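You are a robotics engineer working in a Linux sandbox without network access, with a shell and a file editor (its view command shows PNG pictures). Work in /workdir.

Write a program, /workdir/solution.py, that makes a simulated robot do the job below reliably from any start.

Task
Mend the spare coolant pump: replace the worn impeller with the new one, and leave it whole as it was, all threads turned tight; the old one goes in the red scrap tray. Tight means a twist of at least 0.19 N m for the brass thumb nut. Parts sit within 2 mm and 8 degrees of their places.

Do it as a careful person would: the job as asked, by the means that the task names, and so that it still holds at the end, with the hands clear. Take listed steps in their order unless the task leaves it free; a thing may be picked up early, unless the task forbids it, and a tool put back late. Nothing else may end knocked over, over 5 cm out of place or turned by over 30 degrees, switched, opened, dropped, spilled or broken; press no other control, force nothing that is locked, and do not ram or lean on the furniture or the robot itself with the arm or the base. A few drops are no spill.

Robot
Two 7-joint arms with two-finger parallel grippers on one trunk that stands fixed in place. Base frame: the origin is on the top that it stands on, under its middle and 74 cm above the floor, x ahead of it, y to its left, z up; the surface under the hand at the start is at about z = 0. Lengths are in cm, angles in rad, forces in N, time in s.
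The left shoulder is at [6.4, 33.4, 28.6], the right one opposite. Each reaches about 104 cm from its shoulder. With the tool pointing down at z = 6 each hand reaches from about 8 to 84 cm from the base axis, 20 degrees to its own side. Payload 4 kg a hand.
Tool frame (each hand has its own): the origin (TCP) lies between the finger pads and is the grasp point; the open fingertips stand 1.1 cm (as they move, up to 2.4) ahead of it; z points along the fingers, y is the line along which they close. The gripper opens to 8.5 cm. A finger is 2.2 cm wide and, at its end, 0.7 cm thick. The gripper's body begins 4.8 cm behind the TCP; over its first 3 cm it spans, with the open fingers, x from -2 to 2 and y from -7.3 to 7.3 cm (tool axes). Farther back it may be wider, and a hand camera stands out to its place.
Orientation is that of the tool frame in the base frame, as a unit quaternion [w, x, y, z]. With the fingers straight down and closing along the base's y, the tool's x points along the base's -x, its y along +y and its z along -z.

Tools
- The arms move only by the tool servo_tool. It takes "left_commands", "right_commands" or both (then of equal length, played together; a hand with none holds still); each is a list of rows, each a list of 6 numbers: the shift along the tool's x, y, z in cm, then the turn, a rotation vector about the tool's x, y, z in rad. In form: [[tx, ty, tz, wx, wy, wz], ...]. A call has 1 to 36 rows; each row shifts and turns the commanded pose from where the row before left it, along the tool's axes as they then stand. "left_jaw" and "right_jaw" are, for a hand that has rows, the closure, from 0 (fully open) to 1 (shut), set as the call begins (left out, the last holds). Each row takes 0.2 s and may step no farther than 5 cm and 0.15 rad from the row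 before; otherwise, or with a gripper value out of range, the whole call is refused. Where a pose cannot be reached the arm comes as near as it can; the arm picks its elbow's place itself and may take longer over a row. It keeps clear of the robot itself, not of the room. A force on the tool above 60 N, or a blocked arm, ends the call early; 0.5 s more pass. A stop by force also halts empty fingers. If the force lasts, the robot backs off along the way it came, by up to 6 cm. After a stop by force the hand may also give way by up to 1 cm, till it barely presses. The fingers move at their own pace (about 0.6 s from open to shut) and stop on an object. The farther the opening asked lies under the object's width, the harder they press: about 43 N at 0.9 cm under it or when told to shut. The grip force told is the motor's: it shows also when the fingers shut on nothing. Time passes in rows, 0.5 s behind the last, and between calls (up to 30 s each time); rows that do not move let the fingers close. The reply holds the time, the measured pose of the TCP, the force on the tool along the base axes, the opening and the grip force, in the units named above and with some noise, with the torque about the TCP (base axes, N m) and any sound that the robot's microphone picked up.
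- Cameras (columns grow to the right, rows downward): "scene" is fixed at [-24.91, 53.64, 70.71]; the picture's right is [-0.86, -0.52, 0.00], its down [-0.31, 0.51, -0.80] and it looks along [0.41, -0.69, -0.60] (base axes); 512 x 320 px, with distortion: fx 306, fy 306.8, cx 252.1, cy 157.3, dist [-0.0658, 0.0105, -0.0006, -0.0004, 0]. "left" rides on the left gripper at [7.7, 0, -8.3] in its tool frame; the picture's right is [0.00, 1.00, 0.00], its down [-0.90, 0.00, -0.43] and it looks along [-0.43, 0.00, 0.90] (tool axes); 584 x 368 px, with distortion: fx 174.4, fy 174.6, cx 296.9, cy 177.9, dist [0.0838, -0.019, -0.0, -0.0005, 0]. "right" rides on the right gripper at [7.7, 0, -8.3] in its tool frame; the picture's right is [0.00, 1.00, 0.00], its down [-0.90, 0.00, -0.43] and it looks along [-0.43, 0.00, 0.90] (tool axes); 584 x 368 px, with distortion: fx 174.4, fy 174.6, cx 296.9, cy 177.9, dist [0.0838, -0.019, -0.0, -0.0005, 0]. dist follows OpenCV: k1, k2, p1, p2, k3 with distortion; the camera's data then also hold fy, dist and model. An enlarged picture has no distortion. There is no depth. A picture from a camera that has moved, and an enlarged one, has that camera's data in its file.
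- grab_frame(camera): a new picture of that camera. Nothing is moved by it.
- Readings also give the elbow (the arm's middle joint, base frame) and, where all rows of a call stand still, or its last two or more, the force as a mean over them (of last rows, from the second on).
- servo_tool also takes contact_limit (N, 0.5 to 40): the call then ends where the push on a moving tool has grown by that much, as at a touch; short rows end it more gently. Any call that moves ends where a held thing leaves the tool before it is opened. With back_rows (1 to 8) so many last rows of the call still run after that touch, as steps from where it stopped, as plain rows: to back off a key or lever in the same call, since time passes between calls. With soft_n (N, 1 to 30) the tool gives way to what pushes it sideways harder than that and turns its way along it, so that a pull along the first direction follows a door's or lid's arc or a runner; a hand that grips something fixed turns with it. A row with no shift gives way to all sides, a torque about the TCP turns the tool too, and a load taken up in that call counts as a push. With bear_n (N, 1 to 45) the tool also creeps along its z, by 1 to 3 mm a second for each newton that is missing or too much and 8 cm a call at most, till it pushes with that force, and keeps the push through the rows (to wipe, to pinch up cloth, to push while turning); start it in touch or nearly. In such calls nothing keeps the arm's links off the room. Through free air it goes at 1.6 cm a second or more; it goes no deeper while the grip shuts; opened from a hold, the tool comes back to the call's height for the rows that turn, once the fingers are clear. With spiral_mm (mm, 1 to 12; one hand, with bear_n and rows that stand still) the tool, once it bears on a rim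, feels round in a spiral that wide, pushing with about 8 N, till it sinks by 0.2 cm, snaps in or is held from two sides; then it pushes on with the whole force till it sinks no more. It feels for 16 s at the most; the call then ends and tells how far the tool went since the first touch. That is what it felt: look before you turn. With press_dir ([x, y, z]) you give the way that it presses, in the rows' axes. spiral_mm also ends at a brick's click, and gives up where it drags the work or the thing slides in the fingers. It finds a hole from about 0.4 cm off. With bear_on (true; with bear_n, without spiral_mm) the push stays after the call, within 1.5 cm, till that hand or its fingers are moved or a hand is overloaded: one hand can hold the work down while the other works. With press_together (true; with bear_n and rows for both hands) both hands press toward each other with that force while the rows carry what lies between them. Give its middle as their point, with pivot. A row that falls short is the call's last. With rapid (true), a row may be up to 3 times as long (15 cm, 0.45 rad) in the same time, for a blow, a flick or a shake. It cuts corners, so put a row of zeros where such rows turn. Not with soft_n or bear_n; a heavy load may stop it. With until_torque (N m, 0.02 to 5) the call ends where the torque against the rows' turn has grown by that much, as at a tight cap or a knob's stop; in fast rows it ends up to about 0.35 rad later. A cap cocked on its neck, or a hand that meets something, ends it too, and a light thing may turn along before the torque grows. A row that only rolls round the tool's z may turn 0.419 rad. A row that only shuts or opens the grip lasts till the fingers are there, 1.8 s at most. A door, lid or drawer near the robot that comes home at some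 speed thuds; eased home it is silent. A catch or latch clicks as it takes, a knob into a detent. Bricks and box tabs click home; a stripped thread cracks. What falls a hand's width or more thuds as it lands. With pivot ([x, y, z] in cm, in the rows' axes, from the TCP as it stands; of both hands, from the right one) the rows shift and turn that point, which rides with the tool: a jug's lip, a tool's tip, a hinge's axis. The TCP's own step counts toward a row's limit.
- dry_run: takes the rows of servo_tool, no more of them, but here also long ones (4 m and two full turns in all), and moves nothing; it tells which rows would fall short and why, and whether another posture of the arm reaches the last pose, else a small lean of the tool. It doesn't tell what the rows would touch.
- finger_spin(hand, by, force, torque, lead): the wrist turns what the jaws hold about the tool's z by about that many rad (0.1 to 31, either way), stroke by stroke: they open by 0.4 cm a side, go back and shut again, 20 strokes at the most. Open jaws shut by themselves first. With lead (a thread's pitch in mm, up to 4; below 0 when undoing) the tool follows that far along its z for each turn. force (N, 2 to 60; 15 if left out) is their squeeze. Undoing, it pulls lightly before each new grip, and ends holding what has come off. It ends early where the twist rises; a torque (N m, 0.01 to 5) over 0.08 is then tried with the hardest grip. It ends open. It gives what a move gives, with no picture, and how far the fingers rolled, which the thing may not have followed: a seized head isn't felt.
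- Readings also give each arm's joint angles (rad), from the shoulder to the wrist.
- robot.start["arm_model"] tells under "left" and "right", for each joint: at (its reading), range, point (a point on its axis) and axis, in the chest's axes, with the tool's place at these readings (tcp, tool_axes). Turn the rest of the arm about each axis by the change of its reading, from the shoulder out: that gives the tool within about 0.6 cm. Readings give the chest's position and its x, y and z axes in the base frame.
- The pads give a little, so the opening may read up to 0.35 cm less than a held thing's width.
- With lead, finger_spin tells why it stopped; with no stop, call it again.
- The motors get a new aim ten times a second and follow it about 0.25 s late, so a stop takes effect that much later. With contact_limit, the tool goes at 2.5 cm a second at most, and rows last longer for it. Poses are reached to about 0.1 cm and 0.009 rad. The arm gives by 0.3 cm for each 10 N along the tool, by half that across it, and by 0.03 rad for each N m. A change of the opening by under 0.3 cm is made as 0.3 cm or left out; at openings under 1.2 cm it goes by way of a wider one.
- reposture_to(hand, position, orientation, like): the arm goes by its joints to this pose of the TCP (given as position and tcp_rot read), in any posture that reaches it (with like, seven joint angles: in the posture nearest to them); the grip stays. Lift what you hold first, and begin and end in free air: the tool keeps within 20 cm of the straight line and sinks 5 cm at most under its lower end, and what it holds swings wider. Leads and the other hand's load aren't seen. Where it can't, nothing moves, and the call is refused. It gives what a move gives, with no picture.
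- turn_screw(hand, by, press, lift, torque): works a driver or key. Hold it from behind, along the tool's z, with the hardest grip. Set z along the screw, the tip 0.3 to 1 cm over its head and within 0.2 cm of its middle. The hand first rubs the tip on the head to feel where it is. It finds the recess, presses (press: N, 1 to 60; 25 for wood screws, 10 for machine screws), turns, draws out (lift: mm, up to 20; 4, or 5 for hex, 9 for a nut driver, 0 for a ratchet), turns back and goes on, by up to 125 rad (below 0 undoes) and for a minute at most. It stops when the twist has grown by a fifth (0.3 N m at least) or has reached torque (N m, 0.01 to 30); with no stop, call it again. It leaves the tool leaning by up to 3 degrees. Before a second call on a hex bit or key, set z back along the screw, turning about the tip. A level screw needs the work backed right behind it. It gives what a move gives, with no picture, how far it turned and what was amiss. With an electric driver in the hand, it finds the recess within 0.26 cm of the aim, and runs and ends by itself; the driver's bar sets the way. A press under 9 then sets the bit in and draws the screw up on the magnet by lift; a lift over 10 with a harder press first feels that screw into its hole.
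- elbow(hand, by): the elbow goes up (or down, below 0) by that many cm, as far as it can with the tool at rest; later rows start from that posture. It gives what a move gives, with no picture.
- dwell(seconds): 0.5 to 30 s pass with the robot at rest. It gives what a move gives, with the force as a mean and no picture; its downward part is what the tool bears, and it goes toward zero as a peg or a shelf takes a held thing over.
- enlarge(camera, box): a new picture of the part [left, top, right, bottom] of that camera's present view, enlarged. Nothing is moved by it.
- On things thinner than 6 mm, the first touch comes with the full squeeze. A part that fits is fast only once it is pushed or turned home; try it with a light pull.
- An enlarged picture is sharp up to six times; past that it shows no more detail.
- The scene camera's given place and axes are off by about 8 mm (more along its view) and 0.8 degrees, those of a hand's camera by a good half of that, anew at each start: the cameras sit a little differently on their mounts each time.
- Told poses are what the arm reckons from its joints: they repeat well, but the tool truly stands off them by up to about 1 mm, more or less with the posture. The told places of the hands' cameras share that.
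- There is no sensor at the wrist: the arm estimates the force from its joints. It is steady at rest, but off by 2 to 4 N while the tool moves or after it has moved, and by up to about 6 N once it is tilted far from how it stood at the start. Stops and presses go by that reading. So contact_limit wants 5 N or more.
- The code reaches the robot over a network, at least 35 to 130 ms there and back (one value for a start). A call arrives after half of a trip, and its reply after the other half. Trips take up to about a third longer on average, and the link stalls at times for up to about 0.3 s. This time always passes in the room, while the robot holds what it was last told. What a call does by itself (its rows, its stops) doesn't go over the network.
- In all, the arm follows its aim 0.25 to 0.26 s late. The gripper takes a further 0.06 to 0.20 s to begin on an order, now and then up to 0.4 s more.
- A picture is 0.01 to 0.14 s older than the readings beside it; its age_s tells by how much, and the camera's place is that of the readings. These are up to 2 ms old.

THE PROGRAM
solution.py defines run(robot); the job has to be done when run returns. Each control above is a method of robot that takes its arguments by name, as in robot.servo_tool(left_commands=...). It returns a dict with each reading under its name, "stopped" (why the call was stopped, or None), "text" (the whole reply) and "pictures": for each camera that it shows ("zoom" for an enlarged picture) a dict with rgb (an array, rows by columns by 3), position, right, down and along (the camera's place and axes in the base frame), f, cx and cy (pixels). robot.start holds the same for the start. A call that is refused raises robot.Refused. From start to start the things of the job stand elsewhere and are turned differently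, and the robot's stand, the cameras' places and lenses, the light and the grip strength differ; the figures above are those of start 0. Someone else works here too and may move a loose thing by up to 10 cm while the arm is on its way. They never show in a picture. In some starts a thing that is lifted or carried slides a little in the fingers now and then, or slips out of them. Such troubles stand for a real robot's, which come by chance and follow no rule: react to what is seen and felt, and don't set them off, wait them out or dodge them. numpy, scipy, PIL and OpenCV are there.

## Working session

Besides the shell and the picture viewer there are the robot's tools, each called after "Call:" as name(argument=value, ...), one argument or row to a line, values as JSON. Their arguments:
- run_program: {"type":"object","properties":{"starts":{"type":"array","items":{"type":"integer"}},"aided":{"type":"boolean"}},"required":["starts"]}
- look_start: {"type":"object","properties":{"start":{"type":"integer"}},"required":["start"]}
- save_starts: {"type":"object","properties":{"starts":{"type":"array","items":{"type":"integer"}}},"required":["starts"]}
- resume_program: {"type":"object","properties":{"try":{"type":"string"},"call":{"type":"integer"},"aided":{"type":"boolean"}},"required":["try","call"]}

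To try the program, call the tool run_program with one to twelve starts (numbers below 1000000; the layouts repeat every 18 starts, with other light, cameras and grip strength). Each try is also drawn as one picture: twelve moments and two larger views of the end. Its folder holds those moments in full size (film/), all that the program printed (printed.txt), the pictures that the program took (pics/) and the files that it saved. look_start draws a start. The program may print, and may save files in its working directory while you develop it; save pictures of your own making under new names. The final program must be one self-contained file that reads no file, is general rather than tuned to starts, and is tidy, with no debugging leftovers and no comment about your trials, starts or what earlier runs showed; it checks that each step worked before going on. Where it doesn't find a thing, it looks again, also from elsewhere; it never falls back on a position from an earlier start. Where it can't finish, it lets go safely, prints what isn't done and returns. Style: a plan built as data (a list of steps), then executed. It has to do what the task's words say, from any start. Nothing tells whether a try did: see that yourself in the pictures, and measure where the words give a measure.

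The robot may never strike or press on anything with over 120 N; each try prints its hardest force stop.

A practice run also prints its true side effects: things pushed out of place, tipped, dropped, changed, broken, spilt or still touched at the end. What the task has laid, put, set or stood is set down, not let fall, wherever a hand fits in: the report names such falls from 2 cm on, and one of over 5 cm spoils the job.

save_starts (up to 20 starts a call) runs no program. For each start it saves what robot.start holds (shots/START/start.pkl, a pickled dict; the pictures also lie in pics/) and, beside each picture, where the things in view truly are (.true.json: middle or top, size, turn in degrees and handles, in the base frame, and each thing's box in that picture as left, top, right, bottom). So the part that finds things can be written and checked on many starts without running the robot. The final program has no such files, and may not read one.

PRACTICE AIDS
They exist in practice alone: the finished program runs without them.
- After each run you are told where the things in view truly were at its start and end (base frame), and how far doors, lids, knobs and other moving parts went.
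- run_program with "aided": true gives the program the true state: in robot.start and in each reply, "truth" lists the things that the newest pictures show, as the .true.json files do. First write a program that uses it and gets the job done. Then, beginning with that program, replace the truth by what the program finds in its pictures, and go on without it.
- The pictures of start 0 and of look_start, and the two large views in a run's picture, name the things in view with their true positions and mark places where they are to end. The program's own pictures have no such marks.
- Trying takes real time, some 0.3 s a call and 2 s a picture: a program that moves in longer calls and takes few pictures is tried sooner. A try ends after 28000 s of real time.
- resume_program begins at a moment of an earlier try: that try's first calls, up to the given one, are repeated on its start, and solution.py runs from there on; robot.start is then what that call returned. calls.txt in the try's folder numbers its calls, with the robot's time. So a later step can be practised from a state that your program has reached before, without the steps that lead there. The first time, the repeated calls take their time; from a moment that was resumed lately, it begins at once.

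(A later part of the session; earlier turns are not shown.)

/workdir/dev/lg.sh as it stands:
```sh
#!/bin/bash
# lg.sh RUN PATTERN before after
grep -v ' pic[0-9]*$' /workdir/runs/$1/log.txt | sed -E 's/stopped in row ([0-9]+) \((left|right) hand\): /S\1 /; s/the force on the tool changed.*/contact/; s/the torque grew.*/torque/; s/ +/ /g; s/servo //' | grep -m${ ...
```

Call:
run_program(
  starts=[130,131,132,133,134,135,136,137,138,116,122,115],
  aided=false,
)

```text
start 130: the program ran to its end; ended at 773 s after 357 calls; force stops 0; side effects: none; picture: runs/039_start130/film.png
truly, at the start (base frame, cm): new impeller middle [15.6, -26.3, 1.3], turned 104.0 degrees; pump cover middle [11.2, -10.0, 12.7], turned -90.0 degrees; brass thumb nut middle [11.2, -4.2, 12.5], turned -90.0 degrees; brass thumb nut middle [11.2, -15.8, 12.5], turned -90.0 degrees; red scrap tray top [24.3, 10.6, 0.4], turned -114.0 degrees; leaflet middle [42.0, -31.5, 13.3], turned -110.0 degrees; red scrap tray middle [24.3, 10.6, 1.5], turned -114.0 degrees
truly, at the end (base frame, cm): new impeller middle [11.2, -10.0, 10.6], turned 90.0 degrees; pump cover middle [11.2, -10.0, 12.7], turned -90.0 degrees; white shaft cap middle [11.2, -10.0, 12.6], turned -89.0 degrees; brass thumb nut middle [11.2, -4.2, 12.4], turned -8.0 degrees; brass thumb nut middle [11.2, -15.8, 12.4], turned 7.0 degrees; worn impeller middle [24.7, 11.2, 1.7], turned -90.0 degrees; red scrap tray top [24.3, 10.6, 0.4], turned -114.0 degrees; red scrap tray middle [24.3, 10.6, 1.5], turned -114.0 degrees
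done

start 131: the program ran to its end; ended at 780 s after 358 calls; force stops 0; side effects: none; picture: runs/039_start131/film.png
truly, at the start (base frame, cm): new impeller middle [18.1, -29.4, 1.3], turned -167.0 degrees; pump cover middle [11.2, -10.0, 12.7], turned -90.0 degrees; brass thumb nut middle [11.2, -4.2, 12.5], turned -90.0 degrees; brass thumb nut middle [11.2, -15.8, 12.5], turned -90.0 degrees; red scrap tray top [6.9, 17.8, 0.4], turned -95.0 degrees; leaflet middle [42.7, -35.4, 13.3], turned -72.0 degrees
truly, at the end (base frame, cm): new impeller middle [11.2, -10.0, 10.6], turned 180.0 degrees; pump cover middle [11.2, -10.0, 12.7], turned -90.0 degrees; white shaft cap middle [11.2, -10.0, 12.6], turned -88.0 degrees; brass thumb nut middle [11.2, -4.2, 12.4], turned -7.0 degrees; brass thumb nut middle [11.2, -15.8, 12.4], turned -24.0 degrees; worn impeller middle [7.0, 17.8, 1.7], turned -149.0 degrees; red scrap tray top [6.9, 17.8, 0.4], turned -95.0 degrees; red scrap tray middle [6.9, 17.8, 1.5], turned -95.0 degrees
done

start 132: the program ran to its end; ended at 824 s after 398 calls; force stops 0; side effects: none; picture: runs/039_start132/film.png
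truly, at the start (base frame, cm): new impeller middle [19.4, 39.4, 1.3], turned -81.0 degrees; pump cover middle [8.8, 10.0, 12.7], turned 90.0 degrees; brass thumb nut middle [8.8, 4.2, 12.5], turned 90.0 degrees; brass thumb nut middle [8.8, 15.8, 12.5], turned 90.0 degrees; red scrap tray top [6.4, -15.1, 0.4], turned 101.0 degrees
truly, at the end (base frame, cm): new impeller middle [8.8, 10.0, 10.6], turned 0.0 degrees; pump cover middle [8.8, 10.1, 12.7], turned 90.0 degrees; brass thumb nut middle [8.8, 4.2, 12.4], turned 16.0 degrees; brass thumb nut middle [8.8, 15.8, 12.4], turned -1.0 degrees; worn impeller middle [6.7, -14.6, 1.7], turned 150.0 degrees; red scrap tray top [6.4, -15.1, 0.4], turned 101.0 degrees; red scrap tray middle [6.4, -15.1, 1.5], turned 101.0 degrees
done

start 133: the program ran to its end; ended at 820 s after 368 calls; force stops 0; side effects: none; picture: runs/039_start133/film.png
truly, at the start (base frame, cm): new impeller middle [16.5, -4.8, 1.3], turned -36.0 degrees; pump cover middle [8.8, 10.0, 12.7], turned 90.0 degrees; brass thumb nut middle [8.8, 4.2, 12.5], turned 90.0 degrees; brass thumb nut middle [8.8, 15.8, 12.5], turned 90.0 degrees; red scrap tray top [1.0, -16.2, 0.4], turned 59.0 degrees
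truly, at the end (base frame, cm): new impeller middle [8.8, 10.0, 10.6], turned 0.0 degrees; pump cover middle [8.8, 10.0, 12.7], turned 90.0 degrees; brass thumb nut middle [8.8, 4.2, 12.4], turned 38.0 degrees; brass thumb nut middle [8.8, 15.8, 12.4], turned -1.0 degrees; worn impeller middle [0.7, -15.6, 1.7], turned -119.0 degrees; red scrap tray top [1.0, -16.2, 0.4], turned 59.0 degrees; red scrap tray middle [1.0, -16.2, 1.5], turned 59.0 degrees
done

start 134: the program ran to its end; ended at 806 s after 375 calls; force stops 0; side effects: none; picture: runs/039_start134/film.png
truly, at the start (base frame, cm): new impeller middle [20.1, -30.5, 1.3], turned 54.0 degrees; pump cover middle [11.2, -10.0, 12.7], turned -90.0 degrees; brass thumb nut middle [11.2, -4.2, 12.5], turned -90.0 degrees; brass thumb nut middle [11.2, -15.8, 12.5], turned -90.0 degrees; red scrap tray top [7.5, 16.4, 0.4], turned -74.0 degrees; leaflet middle [50.1, -21.3, 13.3], turned -88.0 degrees
truly, at the end (base frame, cm): new impeller middle [11.2, -10.0, 10.6], turned 0.0 degrees; pump cover middle [11.2, -10.0, 12.7], turned -90.0 degrees; white shaft cap middle [11.2, -10.0, 12.6], turned -90.0 degrees; brass thumb nut middle [11.2, -4.2, 12.4], turned -1.0 degrees; brass thumb nut middle [11.2, -15.8, 12.4], turned 12.0 degrees; worn impeller middle [7.9, 16.8, 1.7], turned -120.0 degrees; red scrap tray top [7.5, 16.4, 0.4], turned -74.0 degrees; red scrap tray middle [7.5, 16.4, 1.5], turned -74.0 degrees
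done

start 135: the program ran to its end; ended at 805 s after 381 calls; force stops 0; side effects: none; picture: runs/039_start135/film.png
truly, at the start (base frame, cm): new impeller middle [7.5, -23.2, 1.3], turned 144.0 degrees; pump cover middle [11.2, -10.0, 12.7], turned -90.0 degrees; brass thumb nut middle [11.2, -4.2, 12.5], turned -90.0 degrees; brass thumb nut middle [11.2, -15.8, 12.5], turned -90.0 degrees; leaflet middle [30.8, -41.3, 13.3], turned -99.0 degrees
truly, at the end (base frame, cm): new impeller middle [11.2, -10.0, 10.6], turned 180.0 degrees; pump cover middle [11.2, -10.0, 12.7], turned -90.0 degrees; white shaft cap middle [11.2, -10.0, 12.6], turned -105.0 degrees; brass thumb nut middle [11.2, -4.2, 12.4], turned -11.0 degrees; brass thumb nut middle [11.2, -15.8, 12.4], turned -8.0 degrees; worn impeller middle [17.8, 15.8, 1.7], turned -120.0 degrees; red scrap tray top [17.6, 15.3, 0.4], turned -111.0 degrees; red scrap tray middle [17.6, 15.3, 1.5], turned -111.0 degrees
fit the new impeller: the new impeller slipped out of the fingers
done

start 136: the program ran to its end; ended at 779 s after 414 calls; force stops 0; side effects: none; picture: runs/039_start136/film.png
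truly, at the start (base frame, cm): new impeller middle [17.7, 32.1, 1.3], turned 112.0 degrees; pump cover middle [13.8, 15.0, 12.7], turned 90.0 degrees; brass thumb nut middle [13.8, 9.2, 12.5], turned 90.0 degrees; brass thumb nut middle [13.8, 20.8, 12.5], turned 90.0 degrees; red scrap tray top [4.3, -16.3, 0.4], turned 78.0 degrees
truly, at the end (base frame, cm): new impeller middle [13.8, 15.0, 10.6], turned 90.0 degrees; pump cover middle [13.8, 15.1, 12.7], turned 90.0 degrees; brass thumb nut middle [13.8, 9.2, 12.4], turned 14.0 degrees; brass thumb nut middle [13.8, 20.8, 12.4], turned 58.0 degrees; worn impeller middle [4.8, -15.8, 1.7], turned 150.0 degrees; red scrap tray top [4.3, -16.3, 0.4], turned 78.0 degrees; red scrap tray middle [4.3, -16.3, 1.5], turned 78.0 degrees
done

start 137: the program ran to its end; ended at 816 s after 379 calls; force stops 0; side effects: none; picture: runs/039_start137/film.png
truly, at the start (base frame, cm): new impeller middle [20.8, 19.9, 1.3], turned -108.0 degrees; pump cover middle [13.8, 5.0, 12.7], turned 90.0 degrees; brass thumb nut middle [13.8, -0.8, 12.5], turned 90.0 degrees; brass thumb nut middle [13.8, 10.8, 12.5], turned 90.0 degrees; red scrap tray top [11.4, -13.2, 0.4], turned 92.0 degrees; red scrap tray middle [11.4, -13.2, 1.5], turned 92.0 degrees
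truly, at the end (base frame, cm): new impeller middle [13.8, 5.0, 10.6], turned -90.0 degrees; pump cover middle [13.8, 5.0, 12.7], turned 90.0 degrees; brass thumb nut middle [13.8, -0.8, 12.4], turned 8.0 degrees; brass thumb nut middle [13.8, 10.8, 12.4], turned 13.0 degrees; worn impeller middle [11.6, -13.6, 1.7], turned 119.0 degrees; red scrap tray top [11.4, -13.2, 0.4], turned 92.0 degrees; red scrap tray middle [11.4, -13.2, 1.5], turned 92.0 degrees
put on the shaft cap: the fingers did not close on the cap
done

start 138: the program ran to its end; ended at 966 s after 444 calls; force stops 0; side effects: none; picture: runs/039_start138/film.png
truly, at the start (base frame, cm): new impeller middle [23.4, 55.1, 1.3], turned 110.0 degrees; pump cover middle [13.8, 20.0, 12.7], turned 90.0 degrees; red scrap tray top [18.7, -5.3, 0.4], turned 61.0 degrees; red scrap tray middle [18.7, -5.3, 1.5], turned 61.0 degrees
truly, at the end (base frame, cm): new impeller middle [13.8, 20.0, 10.6], turned 90.0 degrees; pump cover middle [13.8, 20.1, 12.7], turned 90.0 degrees; brass thumb nut middle [13.8, 14.2, 12.4], turned 19.0 degrees; brass thumb nut middle [13.8, 25.8, 12.4], turned 93.0 degrees; worn impeller middle [18.6, -5.3, 1.7], turned 90.0 degrees; red scrap tray top [18.7, -5.3, 0.4], turned 61.0 degrees; red scrap tray middle [18.7, -5.3, 1.5], turned 61.0 degrees
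done

start 116: the program ran to its end; ended at 793 s after 372 calls; force stops 0; side effects: none; picture: runs/039_start116/film.png
truly, at the start (base frame, cm): new impeller middle [20.1, -30.5, 1.3], turned 54.0 degrees; pump cover middle [11.2, -10.0, 12.7], turned -90.0 degrees; brass thumb nut middle [11.2, -4.2, 12.5], turned -90.0 degrees; brass thumb nut middle [11.2, -15.8, 12.5], turned -90.0 degrees; red scrap tray top [7.5, 16.4, 0.4], turned -74.0 degrees; leaflet middle [50.1, -21.3, 13.3], turned -88.0 degrees
truly, at the end (base frame, cm): new impeller middle [11.2, -10.0, 10.6], turned 0.0 degrees; pump cover middle [11.2, -10.1, 12.7], turned -90.0 degrees; white shaft cap middle [11.2, -10.0, 12.6], turned -90.0 degrees; brass thumb nut middle [11.2, -4.2, 12.4], turned -1.0 degrees; brass thumb nut middle [11.2, -15.8, 12.4], turned -13.0 degrees; worn impeller middle [8.1, 16.7, 1.7], turned -180.0 degrees; red scrap tray top [7.5, 16.4, 0.4], turned -74.0 degrees; red scrap tray middle [7.5, 16.4, 1.5], turned -74.0 degrees
done

start 122: the program ran to its end; ended at 841 s after 398 calls; force stops 0; side effects: none; picture: runs/039_start122/film.png
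truly, at the start (base frame, cm): new impeller middle [18.2, 22.9, 1.3], turned 50.0 degrees; pump cover middle [13.8, 5.0, 12.7], turned 90.0 degrees; brass thumb nut middle [13.8, -0.8, 12.5], turned 90.0 degrees; brass thumb nut middle [13.8, 10.8, 12.5], turned 90.0 degrees; red scrap tray top [20.3, -15.5, 0.4], turned 93.0 degrees; red scrap tray middle [20.3, -15.5, 1.5], turned 93.0 degrees
truly, at the end (base frame, cm): new impeller middle [13.8, 5.0, 10.6], turned 91.0 degrees; pump cover middle [13.8, 5.0, 12.7], turned 90.0 degrees; brass thumb nut middle [13.8, -0.8, 12.4], turned 2.0 degrees; brass thumb nut middle [13.8, 10.8, 12.4], turned 14.0 degrees; worn impeller middle [20.8, -15.2, 1.7], turned 90.0 degrees; red scrap tray top [20.3, -15.5, 0.4], turned 93.0 degrees; red scrap tray middle [20.3, -15.5, 1.5], turned 93.0 degrees
fit the new impeller: the new impeller slipped out of the fingers
done

start 115: the program ran to its end; ended at 784 s after 364 calls; force stops 0; side effects: none; picture: runs/039_start115/film.png
truly, at the start (base frame, cm): new impeller middle [16.5, -4.8, 1.3], turned -36.0 degrees; pump cover middle [8.8, 10.0, 12.7], turned 90.0 degrees; brass thumb nut middle [8.8, 4.2, 12.5], turned 90.0 degrees; brass thumb nut middle [8.8, 15.8, 12.5], turned 90.0 degrees; red scrap tray top [1.0, -16.2, 0.4], turned 59.0 degrees
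truly, at the end (base frame, cm): pump cover middle [8.8, 10.0, 12.7], turned 90.0 degrees; brass thumb nut middle [8.8, 4.2, 12.4], turned 134.0 degrees; brass thumb nut middle [8.8, 15.8, 12.4], turned -5.0 degrees; worn impeller middle [0.1, -15.7, 1.7], turned -120.0 degrees; red scrap tray top [1.0, -16.2, 0.4], turned 59.0 degrees; red scrap tray middle [1.0, -16.2, 1.5], turned 59.0 degrees
unscrew the near nut: the near nut slipped out of the fingers
done
```

```bash
cd /workdir; cp -r src dev/src_v4; ls; ls dev; wc -l src/*.py; W=150 dev/lg.sh 039_start137 'did not close' 8 15
```

```text
dev
pics
runs
shots
solution.py
src
start0
build.py
cam.py
contacts.py
e1.py
e2.py
e3.py
e4.py
e5.py
e6.py
e7.py
e8.py
ed.py
inject.py
lg.sh
lib0.py
lint.py
margins.py
mont.py
ov.py
p1.py
p2.py
p3.py
p4.py
shape.py
src_v1
src_v2
src_v3
src_v4
start0.py
t_any.py
t_cal.py
t_cal2.py
t_col.py
t_far.py
t_spots.py
wrap.py
x0.py
x1.py
   99 src/a_head.py
  197 src/b_parts.py
  222 src/c_vision.py
  181 src/d_arm.py
  103 src/e_bench.py
  360 src/f_place.py
  433 src/g_job.py
   47 src/h_plan.py
 1642 total
 locate edges [13.81 5.03 9.3 ] y89.1 t0.0 sup 0.76 d [-0.04 0.02 0. ]
 inspect new impeller [13.81 5.03 9.3 ] y89.1 t0.0 true []
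== step 10 put on the shaft cap at call 191 t 408.5 cpu 20
 #193 t412.1 r 12 [23.96 -5.92 6.71] y0.0 t0.2 F [ 0.4 -1.4 -0.4] g 2.88 0 e66 
 locate edges [23.96 -6. 0.02] y89.6 t0.1 sup 0.97 d [-0.04 -0.03 0.02]
 inspect cap [23.96 -6. 0. ] y89.6 t0.0 true []
 #196 t416.0 r 9 [24.02 -6.06 2.76] y-0.1 t0.3 F [ 0. -2.2 -0.8] g 2.88 0 e64 
 #197 t417.2 r 1 [24.03 -6.07 2.75] y-0.1 t0.3 F [ 0.2 -2. -0.7] g 0.0 39 e64 
!! put on the shaft cap: the fingers did not close on the cap
 #198 t418.3 r 1 [24.03 -6.07 2.75] y-0.1 t0.3 F [ 0.2 -1.9 -0.7] g 1.27 0 e64 
 #199 t421.1 r 11 [23.98 -6.04 7.85] y-0.1 t0.3 F [ 0.1 -1.1 -1.1] g 1.27 0 e67 
 #201 t423.3 r 6 [23.96 -5.95 27.02] y0.3 t0.2 F [-0.3 -2.5 -1.5] g 1.27 0 e71 
 any 1 cap [19.38 -0.75 2.1 ] t152 sup 0.58
 examine cap [19.46 -0.21 0.47] -> None true []
 any 1 cap [25.64 1.95 0.93] t1 sup 0.95
 #208 t431.2 r 9 [25.64 2.21 9.49] y-0.2 t0.1 F [-0.1 -1.3 -1.2] g 1.27 0 e65 
 #212 t437.8 r 21 [25.65 2.24 9.49] y89.9 t0.3 F [ 0. -1.5 -0.9] g 1.27 0 e64 
 any 2 cap [25.64 1.97 0.75] t0 sup 0.94
 examine cap [25.64 2.19 0.47] -> [25.64 1.97 0.75] t0 b83 true []
 #216 t449.6 r 20 [25.69 2.11 6.73] y15.2 t0.2 F [-1.2 -1.1 -0.8] g 2.88 0 e64 
 locate edges [25.6 1.99 0.01] y-0.1 t0.1 sup 0.96 d [-0.04 0.03 0.01]
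 inspect cap [25.6 1.99 0. ] y-0.1 t0.0 true []
 #219 t453.5 r 9 [25.56 1.97 2.64] y15.2 t0.2 F [-0.8 -2.1 0.2] g 2.88 0 e62 
 #220 t454.7 r 1 [25.57 1.99 2.66] y15.2 t0.2 F [-0.8 -2. 0.2] g 1.56 49 e62 
```

```bash
cd /workdir; python3 dev/margins.py '039*'
```

```text
130 9  #186 t400.2 servo l 3 [11.09 -9.92 13.32] y-13.4 t1.4 F [-1.2 2. 0. ] g 2.16 49 e66 ['the left tool went since the first touch: [-0.07, 0.07, 0.0]', 'stopped in row 3 (left hand): it sank and bears a
any2 cap 1 0.94(137)
any2 near nut 1 0.68(115)
any2 new impeller 2 0.85(135) 0.88(122)
carry 140 44(138/9) 38(135/13) 37(115/8) 37(133/8) 35(135/9) 34(136/8) 34(137/12)
closed_pump_edges0 36 0.91(115) 0.91(115) 0.91(115) 0.92(130) 0.92(130) 0.92(130) 0.95(133)
closed_pump_edges2 84 0.8(115) 0.81(115) 0.81(130) 0.83(115) 0.83(133) 0.86(115) 0.87(115)
force 2847 9(115#317) 9(134#317) 8(130#310) 7(115#259) 7(115#286) 7(116#318) 7(130#56)
held04 12 0.9(132) 0.9(133) 0.9(138) 0.91(130) 0.91(131) 0.92(122) 0.92(137)
held05 12 0.86(115) 0.89(136) 0.91(134) 0.91(138) 0.92(132) 0.93(116) 0.93(133)
held06 12 0.3(138) 0.88(115) 0.9(132) 0.9(133) 0.9(137) 0.91(122) 0.93(136)
held07 12 0.92(131) 0.94(115) 0.94(130) 0.94(135) 0.95(116) 0.96(122) 0.96(136)
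held08 12 0.89(133) 0.89(136) 0.9(115) 0.91(137) 0.92(116) 0.92(132) 0.93(131)
held09 12 0.81(132) 0.82(131) 0.82(133) 0.83(115) 0.84(116) 0.86(134) 0.87(122)
held10 12 0.94(131) 0.94(134) 0.95(115) 0.95(122) 0.95(130) 0.95(132) 0.95(137)
held12 12 0.88(133) 0.89(115) 0.9(137) 0.9(138) 0.92(122) 0.92(132) 0.92(136)
held13 12 0.9(116) 0.9(132) 0.9(133) 0.9(136) 0.9(137) 0.91(131) 0.92(138)
held14 12 0.87(131) 0.9(133) 0.92(115) 0.93(135) 0.93(138) 0.94(116) 0.94(132)
heldshift 120 0.23(138/6) 0.18(131/5) 0.17(135/5) 0.15(115/5) 0.14(122/5) 0.13(130/14) 0.13(134/9)
inspect cap 63 0.05(116) 0.89(135) 0.92(116) 0.92(116) 0.92(122) 0.92(130) 0.92(131)
inspect cover 38 0.14(122) 0.79(115) 0.84(122) 0.84(138) 0.85(136) 0.86(132) 0.86(133)
inspect new impeller 30 0.58(133) 0.68(131) 0.69(115) 0.69(116) 0.71(132) 0.73(135) 0.75(122)
inspect new impeller0 12 0.77(131) 0.78(130) 0.83(135) 0.84(132) 0.86(116) 0.87(138) 0.88(115)
inspect nut 73 0.22(132) 0.79(130) 0.79(132) 0.8(115) 0.8(122) 0.8(132) 0.8(134)
inspect worn impeller 12 0.81(122) 0.82(138) 0.83(130) 0.87(131) 0.89(115) 0.89(132) 0.91(133)
tray_edges1 12 0.72(132) 0.79(116) 0.79(130) 0.84(135) 0.84(136) 0.85(137) 0.9(122)
tray_edges8 28 0.74(137) 0.75(134) 0.75(135) 0.76(116) 0.76(132) 0.78(131) 0.78(134)
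```

```bash
cd /workdir; ls runs/039_start137 | head -40; cat runs/039_start137/printed.txt | head -30; sed -n 190,200p runs/039_start137/calls.txt | cut -c1-250
```

```text
calls.txt
film
film.png
log.txt
pics
pics.pkl
printed.txt
solution.py
state0.bin
state1.bin
state10.bin
state11.bin
state12.bin
state13.bin
state14.bin
state15.bin
state2.bin
state3.bin
state4.bin
state5.bin
state6.bin
state7.bin
state8.bin
state9.bin
state99.bin
put on the shaft cap: the fingers did not close on the cap
done
190 408.5 s dwell
191 408.6 s enlarge
192 409.0 s dry_run
193 412.1 s servo_tool
194 413.2 s dwell
195 413.4 s enlarge
196 416.0 s servo_tool
197 417.2 s servo_tool
198 418.3 s servo_tool
199 421.1 s servo_tool
200 421.5 s dry_run
```

```bash
cd /workdir; cat src/a_head.py src/b_parts.py src/c_vision.py
```

```text
"""Replace the impeller of the spare coolant pump.

One arm does the work while the other stands clear. Its hand camera is calibrated on the pump,
and every part is located by fitting a model of its edges to enlarged pictures: before it is
gripped, in the fingers, and after it is let go. Lengths are in cm, angles in rad, forces in N.
"""
import re
from contextlib import suppress
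from dataclasses import dataclass
from itertools import product
from typing import Callable

import cv2
import numpy as np
from scipy.optimize import least_squares
from scipy.spatial.transform import Rotation

UP = np.array([0.0, 0.0, 1.0])
DEG = np.pi / 180


class Trouble(Exception):
    """A step did not work."""


class OutOfReach(Trouble):
    """The arm has no clear way to a place."""


# ---------------------------------------------------------------------------------- geometry

def turn(vector):
    return Rotation.from_rotvec(vector).as_matrix()


def turn_vector(matrix):
    return Rotation.from_matrix(matrix).as_rotvec()


def wrap(angle, period=2 * np.pi):
    return (angle + period / 2) % period - period / 2


def bearing(vector):
    return np.arctan2(vector[1], vector[0])


def heading(angle):
    return np.stack([np.cos(angle), np.sin(angle), np.zeros_like(angle)], -1)


def length(vectors):
    return np.linalg.norm(vectors, axis=-1)


class Pose:
    """A place p and axes R in the base frame."""

    def __init__(self, p, R=np.eye(3)):
        self.p, self.R = np.array(p, float), np.array(R, float)

    def __call__(self, points):
        return np.asarray(points, float) @ self.R.T + self.p

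    def __mul__(self, other):
        return Pose(self(other.p), self.R @ other.R)

    def inverse(self):
        return Pose(-self.R.T @ self.p, self.R.T)

    def shifted(self, shift):
        return Pose(self.p + shift, self.R)

    def at_height(self, z):
        return Pose([self.p[0], self.p[1], z], self.R)

    def swung(self, angle, about=None):
        """This pose turned about the vertical through a point, by default its own place."""
        about = self.p if about is None else about
        spin = turn(angle * UP)
        return Pose(about + spin @ (self.p - about), spin @ self.R)

    @property
    def yaw(self):
        return bearing(self.R[:, 0])

    @property
    def tilt(self):
        return np.arccos(np.clip(self.R[2, 2], -1, 1))


def upright(p, yaw=0.0):
    return Pose(p, turn(yaw * UP))


def tool_axes(yaw, lean=0.0):
    """Fingers down, camera toward yaw; lean moves the wrist toward the camera's side."""
    return turn(yaw * UP) @ turn([0, lean, 0]) @ np.diag([1.0, -1.0, -1.0])


# ------------------------------------------------------------------------------------- parts
# An edge model lists points and tangents, in the part's frame, of the edges seen from an eye.
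# A part's origin is the middle of its underside; the pump's x axis runs through its studs.

STUD_OFFSET, STUD_TOP, PIN_TOP = 5.8, 13.4, 12.8
IMPELLER_SEAT, COVER_SEAT, NUT_SEAT, CAP_SEAT = 9.3, 10.9, 11.72, 11.9
PITCH, THREAD_TURNS = 0.1, 6.0
TOPPLED = 60 * DEG
TRAY_HALF, TRAY_FLOOR, TRAY_RIM = np.array([7.3, 5.8, 0.0]), 0.4, 3.0


def ring(radius, z, count, x=0.0, y=0.0, near=None, far=None):
    """A level circle, or its arc that is near to or far from an eye."""
    out = heading((np.arange(count) + 0.5) * 2 * np.pi / count)
    for eye, sign, least in ((near, 1, 0.3), (far, -1, -0.3)):
        if eye is not None:
            out = out[sign * out @ heading(bearing(eye - [x, y, 0])) > least]
    return np.hstack([radius * out + [x, y, z], np.cross(UP, out)])


def square(half, z, count):
    sides = []
    for out in heading(np.arange(4) * np.pi / 2):
        along = np.cross(UP, out)
        sides += [np.r_[half * (out + t * along) + z * UP, along]
                  for t in np.linspace(-0.8, 0.8, count)]
    return np.array(sides)


def flange_outline(z):
    """The rounded rhomb that the cover and the pump's top share."""
    slant = np.arccos((4.2 - 1.3) / STUD_OFFSET)
    out = heading(np.r_[np.linspace(0.1, slant, 5), [slant] * 6, np.linspace(slant, 1.5, 4)])
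    blend = np.r_[[0.0] * 5, np.linspace(0.15, 0.85, 6), [1.0] * 4][:, None]
    quarter = np.hstack([(1 - blend) * [STUD_OFFSET, 0, 0] + (1.3 + 2.9 * blend) * out + z * UP,
                         np.cross(UP, out)])
    return np.vstack([quarter * [a, b, 1, a, b, 1] for a in (-1, 1) for b in (-1, 1)])


def placed(edges, eye, x, z):
    return edges(eye - [x, 0, z]) + [x, 0, z, 0, 0, 0]


def nut_edges(eye):
    return np.vstack([ring(1.17, 1.49, 64, far=eye), ring(1.18, 0.41, 64, near=eye),
                      ring(0.32, 1.46, 20)])


def cap_edges(eye):
    return np.vstack([ring(0.6, 1.4, 24), ring(0.8, 1.2, 36), ring(0.8, 0.0, 60, near=eye)])


def strainer_edges(eye):
    middles = np.vstack([1.3 * heading(np.arange(12) * np.pi / 6),
                         0.6 * heading(np.arange(4) * np.pi / 2)])
    return np.vstack([ring(0.2, 3.6, 8, x, y) for x, y, _ in middles])


def cover_edges(eye):
    holes = [ring(0.32, 0.72, 14, x) for x in (-STUD_OFFSET, STUD_OFFSET)]
    return np.vstack([strainer_edges(eye), flange_outline(0.77)] + holes)


def impeller_edges(eye):
    """From afar, the two edges of the square hole's chamfer look like one."""
    chamfer = [square(0.57, 2.6, 5), square(0.465, 2.5, 9)]
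    hole = chamfer if length(eye) < 25 else [square(0.55, 2.6, 9)]
    return np.vstack([ring(1.06, 2.6, 40), ring(2.8, 0.05, 72, near=eye)] + hole)


def closed_pump_edges(eye):
    nuts = [placed(nut_edges, eye, x, NUT_SEAT)[:-20] for x in (-STUD_OFFSET, STUD_OFFSET)]
    return np.vstack([placed(strainer_edges, eye, 0, COVER_SEAT)] + nuts)


def pump_outline(eye):
    nuts = [ring(1.17, NUT_SEAT + 1.49, 24, x) for x in (-STUD_OFFSET, STUD_OFFSET)]
    return np.vstack([flange_outline(COVER_SEAT + 0.77)] + nuts)


def tray_edges(eye):
    return square(TRAY_HALF, TRAY_RIM, 20)


def turned(rings, walls):
    """The edge model, from any side, of rings (radius, z) and cylinders (radius, z, z)."""
    def edges(eye):
        found = [ring(radius, z, int(16 + 20 * radius)) for radius, z in rings]
        for radius, low, high in walls:
            if length(eye[:2]) > 3 * radius:
                sides = bearing(eye) + np.arccos(radius / length(eye[:2])) * np.array([1, -1])
                found += [np.r_[radius * out + z * UP, UP]
                          for out in heading(sides) for z in np.arange(low + 0.1, high, 0.15)]
        found = np.vstack(found)
        sight = found[:, :3] + np.geomspace(0.003, 0.3, 14)[:, None, None] * (eye - found[:, :3])
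        out, z = length(sight[..., :2]) + 0.02, sight[..., 2]
        hidden = [(out < radius) & (z > low + 0.04) & (z < high - 0.04)
                  for radius, low, high in walls]
        return found[~np.any(hidden, (0, 1))]
    return edges


@dataclass(eq=False)
class Part:
    name: str
    colour: str
    edges: Callable       # as seen from above
    outline: Callable     # as seen from any side
    discs: tuple          # (x, radius, top) of cylinders that cover it
    period: float         # the turn after which it looks the same; 0 if it is round
    neck: float           # its width where it is gripped,
    hold: float           # and the height of the fingertips there
    waist: float          # where it is gripped once it has toppled
    seat: tuple           # its place on the pump
    entry: float          # the height at which it meets the pin or the studs
    pose: Pose = None
    lost: bool = True     # it has to be looked for,
    tumbled: bool = False  # and may lie any way up

    @property
    def radius(self):
        return max(abs(x) + radius for x, radius, _ in self.discs)

    @property
    def breadth(self):
        return max(radius for _, radius, _ in self.discs)

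    @property
    def height(self):
        return max(top for *_, top in self.discs)

    @property
    def toppled(self):
        return self.pose.tilt > TOPPLED

    @property
    def width(self):
        return 2 * self.radius if self.toppled else self.neck

    @property
    def opening(self):
        return self.width + 1.3

    def edges_at(self, pose):
        """Its edge model near a pose, without what the pump's bore would hide there."""
        def edges(eye):
            model = self.edges(eye)
            return model[(abs(pose.p[2] - IMPELLER_SEAT) > 0.8) | (model[:, 2] > 0.1)]
        return edges

    def corners(self, pose, margin):
        x, y = self.radius + margin, self.breadth + margin
        return pose(box((-x, x), (-y, y), (0, self.height)))

    def resting(self, place, axes):
        """Its pose with these axes when it touches the level of a place under its middle."""
        level, slope = axes[2, 2], length(axes[2, :2])
        rise = abs(level) * self.height / 2 + slope * self.breadth
        return Pose(place + rise * UP - axes[:, 2] * self.height / 2, axes)

    def grip(self, yaw, lean=0.0, pose=None):
        """The tool's pose for a grip; a leaning hand grips with the lower corners of its pads."""
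        pose, axes = pose or self.pose, tool_axes(yaw, lean)
        up, corner = pose.R[:, 2], pose(self.hold * UP)
        if pose.tilt > TOPPLED:
            depth = self.resting(np.zeros(3), pose.R)(self.waist * UP)[2] - 0.3
            up, corner = UP, pose(self.waist * UP) - min(depth, 0.6 * self.radius, 1.0) * UP
        slope = -axes[:, 0] @ up
        middle = corner + PAD * (1 - abs(slope)) * abs(slope) * up
        return Pose(middle - axes @ [PAD * slope, 0, fingertip(self.width)], axes)


def pump_parts():
    def nut(name, x):
        outline = turned([(1.17, 1.49), (1.18, 0.41), (0.32, 1.46), (0.9, 0), (0.32, 0.03)],
                         [(1.18, 0.41, 1.49), (0.9, 0, 0.41)])
        return Part(name, "brass", nut_edges, outline, ((0, 1.2, 1.5),), period=0,
                    neck=2.4, hold=0.4, waist=0.9, seat=(x, 0, NUT_SEAT), entry=STUD_TOP)

    def impeller(name, colour):
        outline = turned([(1.06, 2.6), (2.8, 0.05)], [(1.1, 1.7, 2.6), (2.7, 0, 1.3)])
        return Part(name, colour, impeller_edges, outline, ((0, 2.8, 1.5), (0, 1.1, 2.6)),
                    period=np.pi / 2, neck=2.2, hold=1.72, waist=0.1,
                    seat=(0, 0, IMPELLER_SEAT), entry=PIN_TOP)

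    rhomb = [(side * x, radius, 0.8) for x, radius in ((5.8, 1.4), (3.5, 2.6)) for side in (-1, 1)]
    cover = Part("cover", "grey", cover_edges, turned([(1.9, 3.6), (1.9, 0.8)], [(1.9, 0.8, 3.6)]),
                 (*rhomb, (0, 4.2, 0.8), (0, 1.9, 3.6)), period=np.pi,
                 neck=3.8, hold=1.3, waist=2.2, seat=(0, 0, COVER_SEAT), entry=STUD_TOP)
    cap = Part("cap", "white", cap_edges,
               turned([(0.6, 1.4), (0.8, 1.2), (0.8, 0), (0.36, 0.03)], [(0.8, 0, 1.25)]),
               ((0, 0.8, 1.4),), period=0,
               neck=1.6, hold=0.32, waist=0.6, seat=(0, 0, CAP_SEAT), entry=PIN_TOP)
    parts = [nut("near nut", -STUD_OFFSET), nut("far nut", STUD_OFFSET), cover, cap,
             impeller("worn impeller", "brown"), impeller("new impeller", "brass")]
    return {part.name: part for part in parts}


# ------------------------------------------------------------------------------------ vision

class Lens:
    """The geometry of a picture that is taken from the pose camera."""

    def __init__(self, picture, camera):
        self.camera = camera
        self.focal = np.array([picture["f"], picture.get("fy", picture["f"])])
        self.middle = np.array([picture["cx"], picture["cy"]])
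        self.bend = np.array(picture.get("dist", [0, 0]))[:2]
        self.size = np.array(np.shape(picture["rgb"])[1::-1])

    def stretch(self, flat):
        r2 = np.minimum((flat ** 2).sum(-1, keepdims=True), 4.5)
        return 1 + self.bend[0] * r2 + self.bend[1] * r2 ** 2

    def project(self, points):
        local = (np.asarray(points, float) - self.camera.p) @ self.camera.R
        flat = local[..., :2] / np.maximum(local[..., 2:], 0.05)
        return flat * self.stretch(flat) * self.focal + self.middle

    def pixels_per_cm(self, point):
        return self.focal[0] / max((point - self.camera.p) @ self.camera.R[:, 2], 1.0)

    def on_level(self, pixels, z):
        """Where the rays through these pixels meet the height z."""
        bent = flat = (np.asarray(pixels, float) - self.middle) / self.focal
        for _ in range(8):
            flat = bent / self.stretch(flat)
        rays = flat @ self.camera.R[:, :2].T + self.camera.R[:, 2]
        return self.camera.p + rays * (z - self.camera.p[2]) / np.minimum(rays[..., 2:], -0.05)


class View(Lens):
    """A hand camera's picture, without the part of it that the gripper hides."""

    def __init__(self, picture, tool, mount, gap):
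        super().__init__(picture, tool * mount)
        self.tool, self.rgb = tool, np.asarray(picture["rgb"])
        self.open = np.ones(self.rgb.shape[:2], np.uint8)
        for corners in finger_boxes(gap):
            self.blank(self.open, tool(corners))
        sharp, soft = (cv2.GaussianBlur(np.float32(self.rgb), (0, 0), s) for s in (0.9, 4.0))
        opponents = np.float32([[0.33, 1, 0.5], [0.33, -1, 0.5], [0.33, 0, -1]])
        self.slopes = [cv2.Sobel(sharp, -1, *d, scale=0.125) / (soft + 20) @ opponents
                       for d in ((1, 0), (0, 1))]

    @staticmethod
    def sample(image, pixels):
        grid = np.float32(pixels).reshape(-1, pixels.shape[-2], 2)
        values = cv2.remap(image, grid, None, cv2.INTER_LINEAR)
        return values.reshape(pixels.shape[:-1] + image.shape[2:])

    def shows(self, pixels):
        return self.sample(np.float32(self.open), pixels) > 0.99

    def trace(self, edges, pose):
        """A model's edge points in view, with their pixels and their normals in the picture."""
        model = edges(pose.inverse()(self.camera.p))
        pixels = self.project(pose(model[:, :3]))
        along = self.project(pose(model[:, :3] + 0.01 * model[:, 3:])) - pixels
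        normals = along[:, ::-1] * [1, -1] / (length(along)[:, None] + 1e-9)
        return model[:, :3], pixels, normals

    def contrast(self, pixels, normals):
        """How strong an edge with these normals is at these pixels."""
        du, dv = (self.sample(slope, pixels) for slope in self.slopes)
        nu, nv = normals[..., :1], normals[..., 1:]
        return np.maximum(length(du * nu + dv * nv) - 0.7 * length(du * nv - dv * nu), 0)

    def edge_maps(self, blur):
        """For each of twelve directions, how surely such an edge passes near each pixel."""
        du, dv = self.slopes
        near, maps = np.ones((int(blur / 2 + 0.5) * 2 + 1,) * 2, np.uint8), []
        for nu, nv, _ in heading(np.arange(12) * np.pi / 12).astype(np.float32):
            strength = length(du * nu + dv * nv) - 1.5 * length(du * nv - dv * nu)
            strength = np.tanh(np.maximum(strength, 0) / 0.02) * self.open
            maps.append(np.pad(cv2.dilate(strength, near), 1))
        return np.array(maps)

    def scores(self, maps, edges, pose, shifts):
        points, _, normals = self.trace(edges, pose)
        bins = np.round(bearing(normals.T) * 12 / np.pi).astype(int) % 12
        pixels = self.project(pose(points) + shifts[:, None])
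        pixels = np.clip(np.round(pixels) + 1, 0, self.size + 1).astype(int)
        return maps[bins, pixels[..., 1], pixels[..., 0]].mean(1)

    def match(self, edges, pose, span):
        """For each edge point in view, the picture's edge within span pixels and its weight."""
        points, pixels, normals = self.trace(edges, pose)
        seen = self.shows(pixels)
        seen[0] |= not seen.any()
        points, pixels, normals = points[seen], pixels[seen], normals[seen]
        offsets = np.arange(-span - 0.5, span + 0.6, 0.5)
        profile = self.contrast(pixels[:, None] + offsets[:, None] * normals[:, None],
                                normals[:, None])
        before, here, after = profile[:, :-2], profile[:, 1:-1], profile[:, 2:]
        merit = np.tanh(here / 0.03) * (here >= before) * (here > after)
        rows = np.arange(len(points))
        best = rows, (merit * np.exp(-0.5 * (offsets[1:-1] / span) ** 2)).argmax(1)
        bend = np.minimum(before[best] - 2 * here[best] + after[best], -1e-6)
        offset = offsets[1:-1][best[1]] + np.clip((before[best] - after[best]) / (4 * bend), -1, 1)
        weight = np.clip((here[best] - 0.004) / 0.01, 0, 1) * (merit[best] > 0)
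        return points, pixels + offset[:, None] * normals, normals, weight, seen.mean()

    def misfit(self, matches, pose):
        points, pixels, normals = matches[:3]
        return ((self.project(pose(points)) - pixels) * normals).sum(1)

    def chroma(self):
        tone = np.log(cv2.GaussianBlur(np.float32(self.rgb), (0, 0), 0.9) + 4)
        return tone[..., :2] - tone[..., 1:]

    def colours(self, wood):
        """Masks of the colours that matter, judged against the bench's wood."""
        red, yellow = np.moveaxis(self.chroma() - wood, -1, 0)
        masks = {"wood": (np.abs(red) < 0.07) & (yellow > -0.1) & (yellow < 0.13),
                 "brass": (yellow > 0.2) & (red > -0.12) & (red < 0.4),
                 "red": (red > 0.33) & (yellow < 0.2),
                 "green": (red < -0.19) & (yellow > -0.1),
                 "grey": (yellow < -0.1) & (red < 0),
                 "brown": (red > 0.06) & (red < 0.33) & (yellow < 0.05)}
        light = self.rgb[..., 1] > 0.8 * np.median(np.append(self.rgb[masks["wood"], 1], 128))
        masks["white"] = masks["grey"] & light
        return {name: mask & (self.open > 0) for name, mask in masks.items()}

    def share_of(self, colour, wood, points):
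        """The share of these points that show a colour."""
        return self.sample(np.float32(self.colours(wood)[colour]), self.project(points)).mean()

    def blobs(self, mask, z):
        """Middle (at the height z) and area in square cm of each patch of a mask."""
        _, _, stats, middles = cv2.connectedComponentsWithStats(np.uint8(mask))
        places = self.on_level(middles[1:], z)
        return [(place, count / self.pixels_per_cm(place) ** 2)
                for place, count in zip(places, stats[1:, cv2.CC_STAT_AREA])]

    def clear_of(self, solids, margin):
        """A mask of the open pixels that none of the solids hides."""
        mask, rim = self.open.copy(), heading(np.arange(12) * np.pi / 6)
        for ax, ay, bx, by, radius, top in solids:
            ends = box([0], [0], np.linspace(0, min(top, self.camera.p[2] - 3), 5))
            ends = np.vstack([ends + [ax, ay, 0], ends + [bx, by, 0]])
            self.blank(mask, (ends[:, None] + (radius + margin) * rim).reshape(-1, 3))
        return mask

    def blank(self, mask, points):
        cv2.fillConvexPoly(mask, cv2.convexHull(np.int32(self.project(points))), 0)


def search(views, edges, guesses, reach, step, keep=3):
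    """The poses that match the views best among all level shifts of the guesses."""
    maps = [view.edge_maps(view.pixels_per_cm(guesses[0].p) * step) for view in views]
    ticks = np.arange(-reach, reach + step / 2, step)
    shifts, found = box(ticks, ticks, [0]), []
    for guess in guesses:
        scores = sum(view.scores(m, edges, guess, shifts) for view, m in zip(views, maps))
        for _ in range(3):
            best = scores.argmax()
            found.append((scores[best], guess.shifted(shifts[best])))
            scores[length(shifts - shifts[best]) < 2.5 * step] = 0
    return [pose for _, pose in sorted(found, key=lambda f: -f[0])[:keep]]


def refine(views, edges, guess, slack):
    """Fit a pose to the views; slack is how far it may be off, along and about its own axes.

    Returns the pose and the share of the model's edges that the pictures confirm.
    """
    def posed(x):
        return guess * Pose(x[:3] * slack[:3], turn(x[3:] * slack[3:]))

    x = np.zeros(6)
    for progress in np.linspace(0, 1, 7):
        rows, support = [], 0
        for view in views:
            wide = max(3.0, 0.1 * view.pixels_per_cm(guess.p))
            span = wide ** (1 - progress) * 2.0 ** progress
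            *matches, weight, share = view.match(edges, posed(x), span)
            error = view.misfit(matches, posed(x))
            slopes = [(view.misfit(matches, posed(x + 0.01 * e)) - error) / 0.01 for e in np.eye(6)]
            rows.append(np.array([error, weight, 0 * error + 0.35 * span, *slopes]))
            support += (weight * (np.abs(error) < max(1, 0.3 * wide))).mean() * min(1, share / 0.55)
        error, weight, scale, *slopes = np.hstack(rows)
        slopes, change = np.array(slopes), np.zeros(6)
        for _ in range(4):
            pull = slopes * weight / (1 + ((error + change @ slopes) / scale) ** 2)
            change = -np.linalg.solve(pull @ slopes.T + 2 * np.eye(6), pull @ error + 2 * x)
        x = x + change
    return posed(x), support / len(views)


def locate(views, edges, guesses, reach, slack):
    rough = search(views, edges, guesses, reach, max(0.08, reach / 22))
    return max((refine(views, edges, pose, slack) for pose in rough), key=lambda fit: fit[1])


def any_way_up(views, part, middles):
    """Locate a part in any attitude, with its middle near one of these places."""
    def merit(fit):
        pose, support = fit
        sunk = pose([0 * UP, part.height * UP])[:, 2].min() < -0.15
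        on_its_hub = part.period and pose.tilt > 2 * TOPPLED
        return support - 0.15 * sunk - 0.2 * on_its_hub

    most = 45 if part.name == "cover" else 180
    attitudes = [turn(tilt * heading(side)) for tilt in np.arange(0, most + 1, 15) * DEG
                 for side in np.linspace(0, 2 * np.pi, int(22 * np.sin(tilt)) + 2)[1:]]
    guesses = [Pose(middle - axes[:, 2] * part.height / 2, axes)
               for axes in attitudes for middle in middles]
    reach, slack = 0.5 + 0.4 * part.radius, (1, 1, 1, 0.3, 0.3, 0.05)
    fits = [refine(views, part.outline, pose, slack)
            for pose in search(views, part.outline, guesses, reach, reach / 8, keep=20)]
    pose, _ = max(fits, key=merit)
    if part.period and pose.tilt < TOPPLED:
        yaws = part.pose.yaw - pose.yaw + np.arange(-part.period / 2, part.period / 2, 0.04)
        guesses = [pose * upright([0, 0, 0], yaw) for yaw in yaws]
        pose, _ = locate(views, part.edges, guesses, 0.16, slack)
        return refine(views, part.edges_at(pose), pose, (1, 1, 1, 0.01, 0.01, 0.05))
    return refine(views, part.outline, pose, slack)
```

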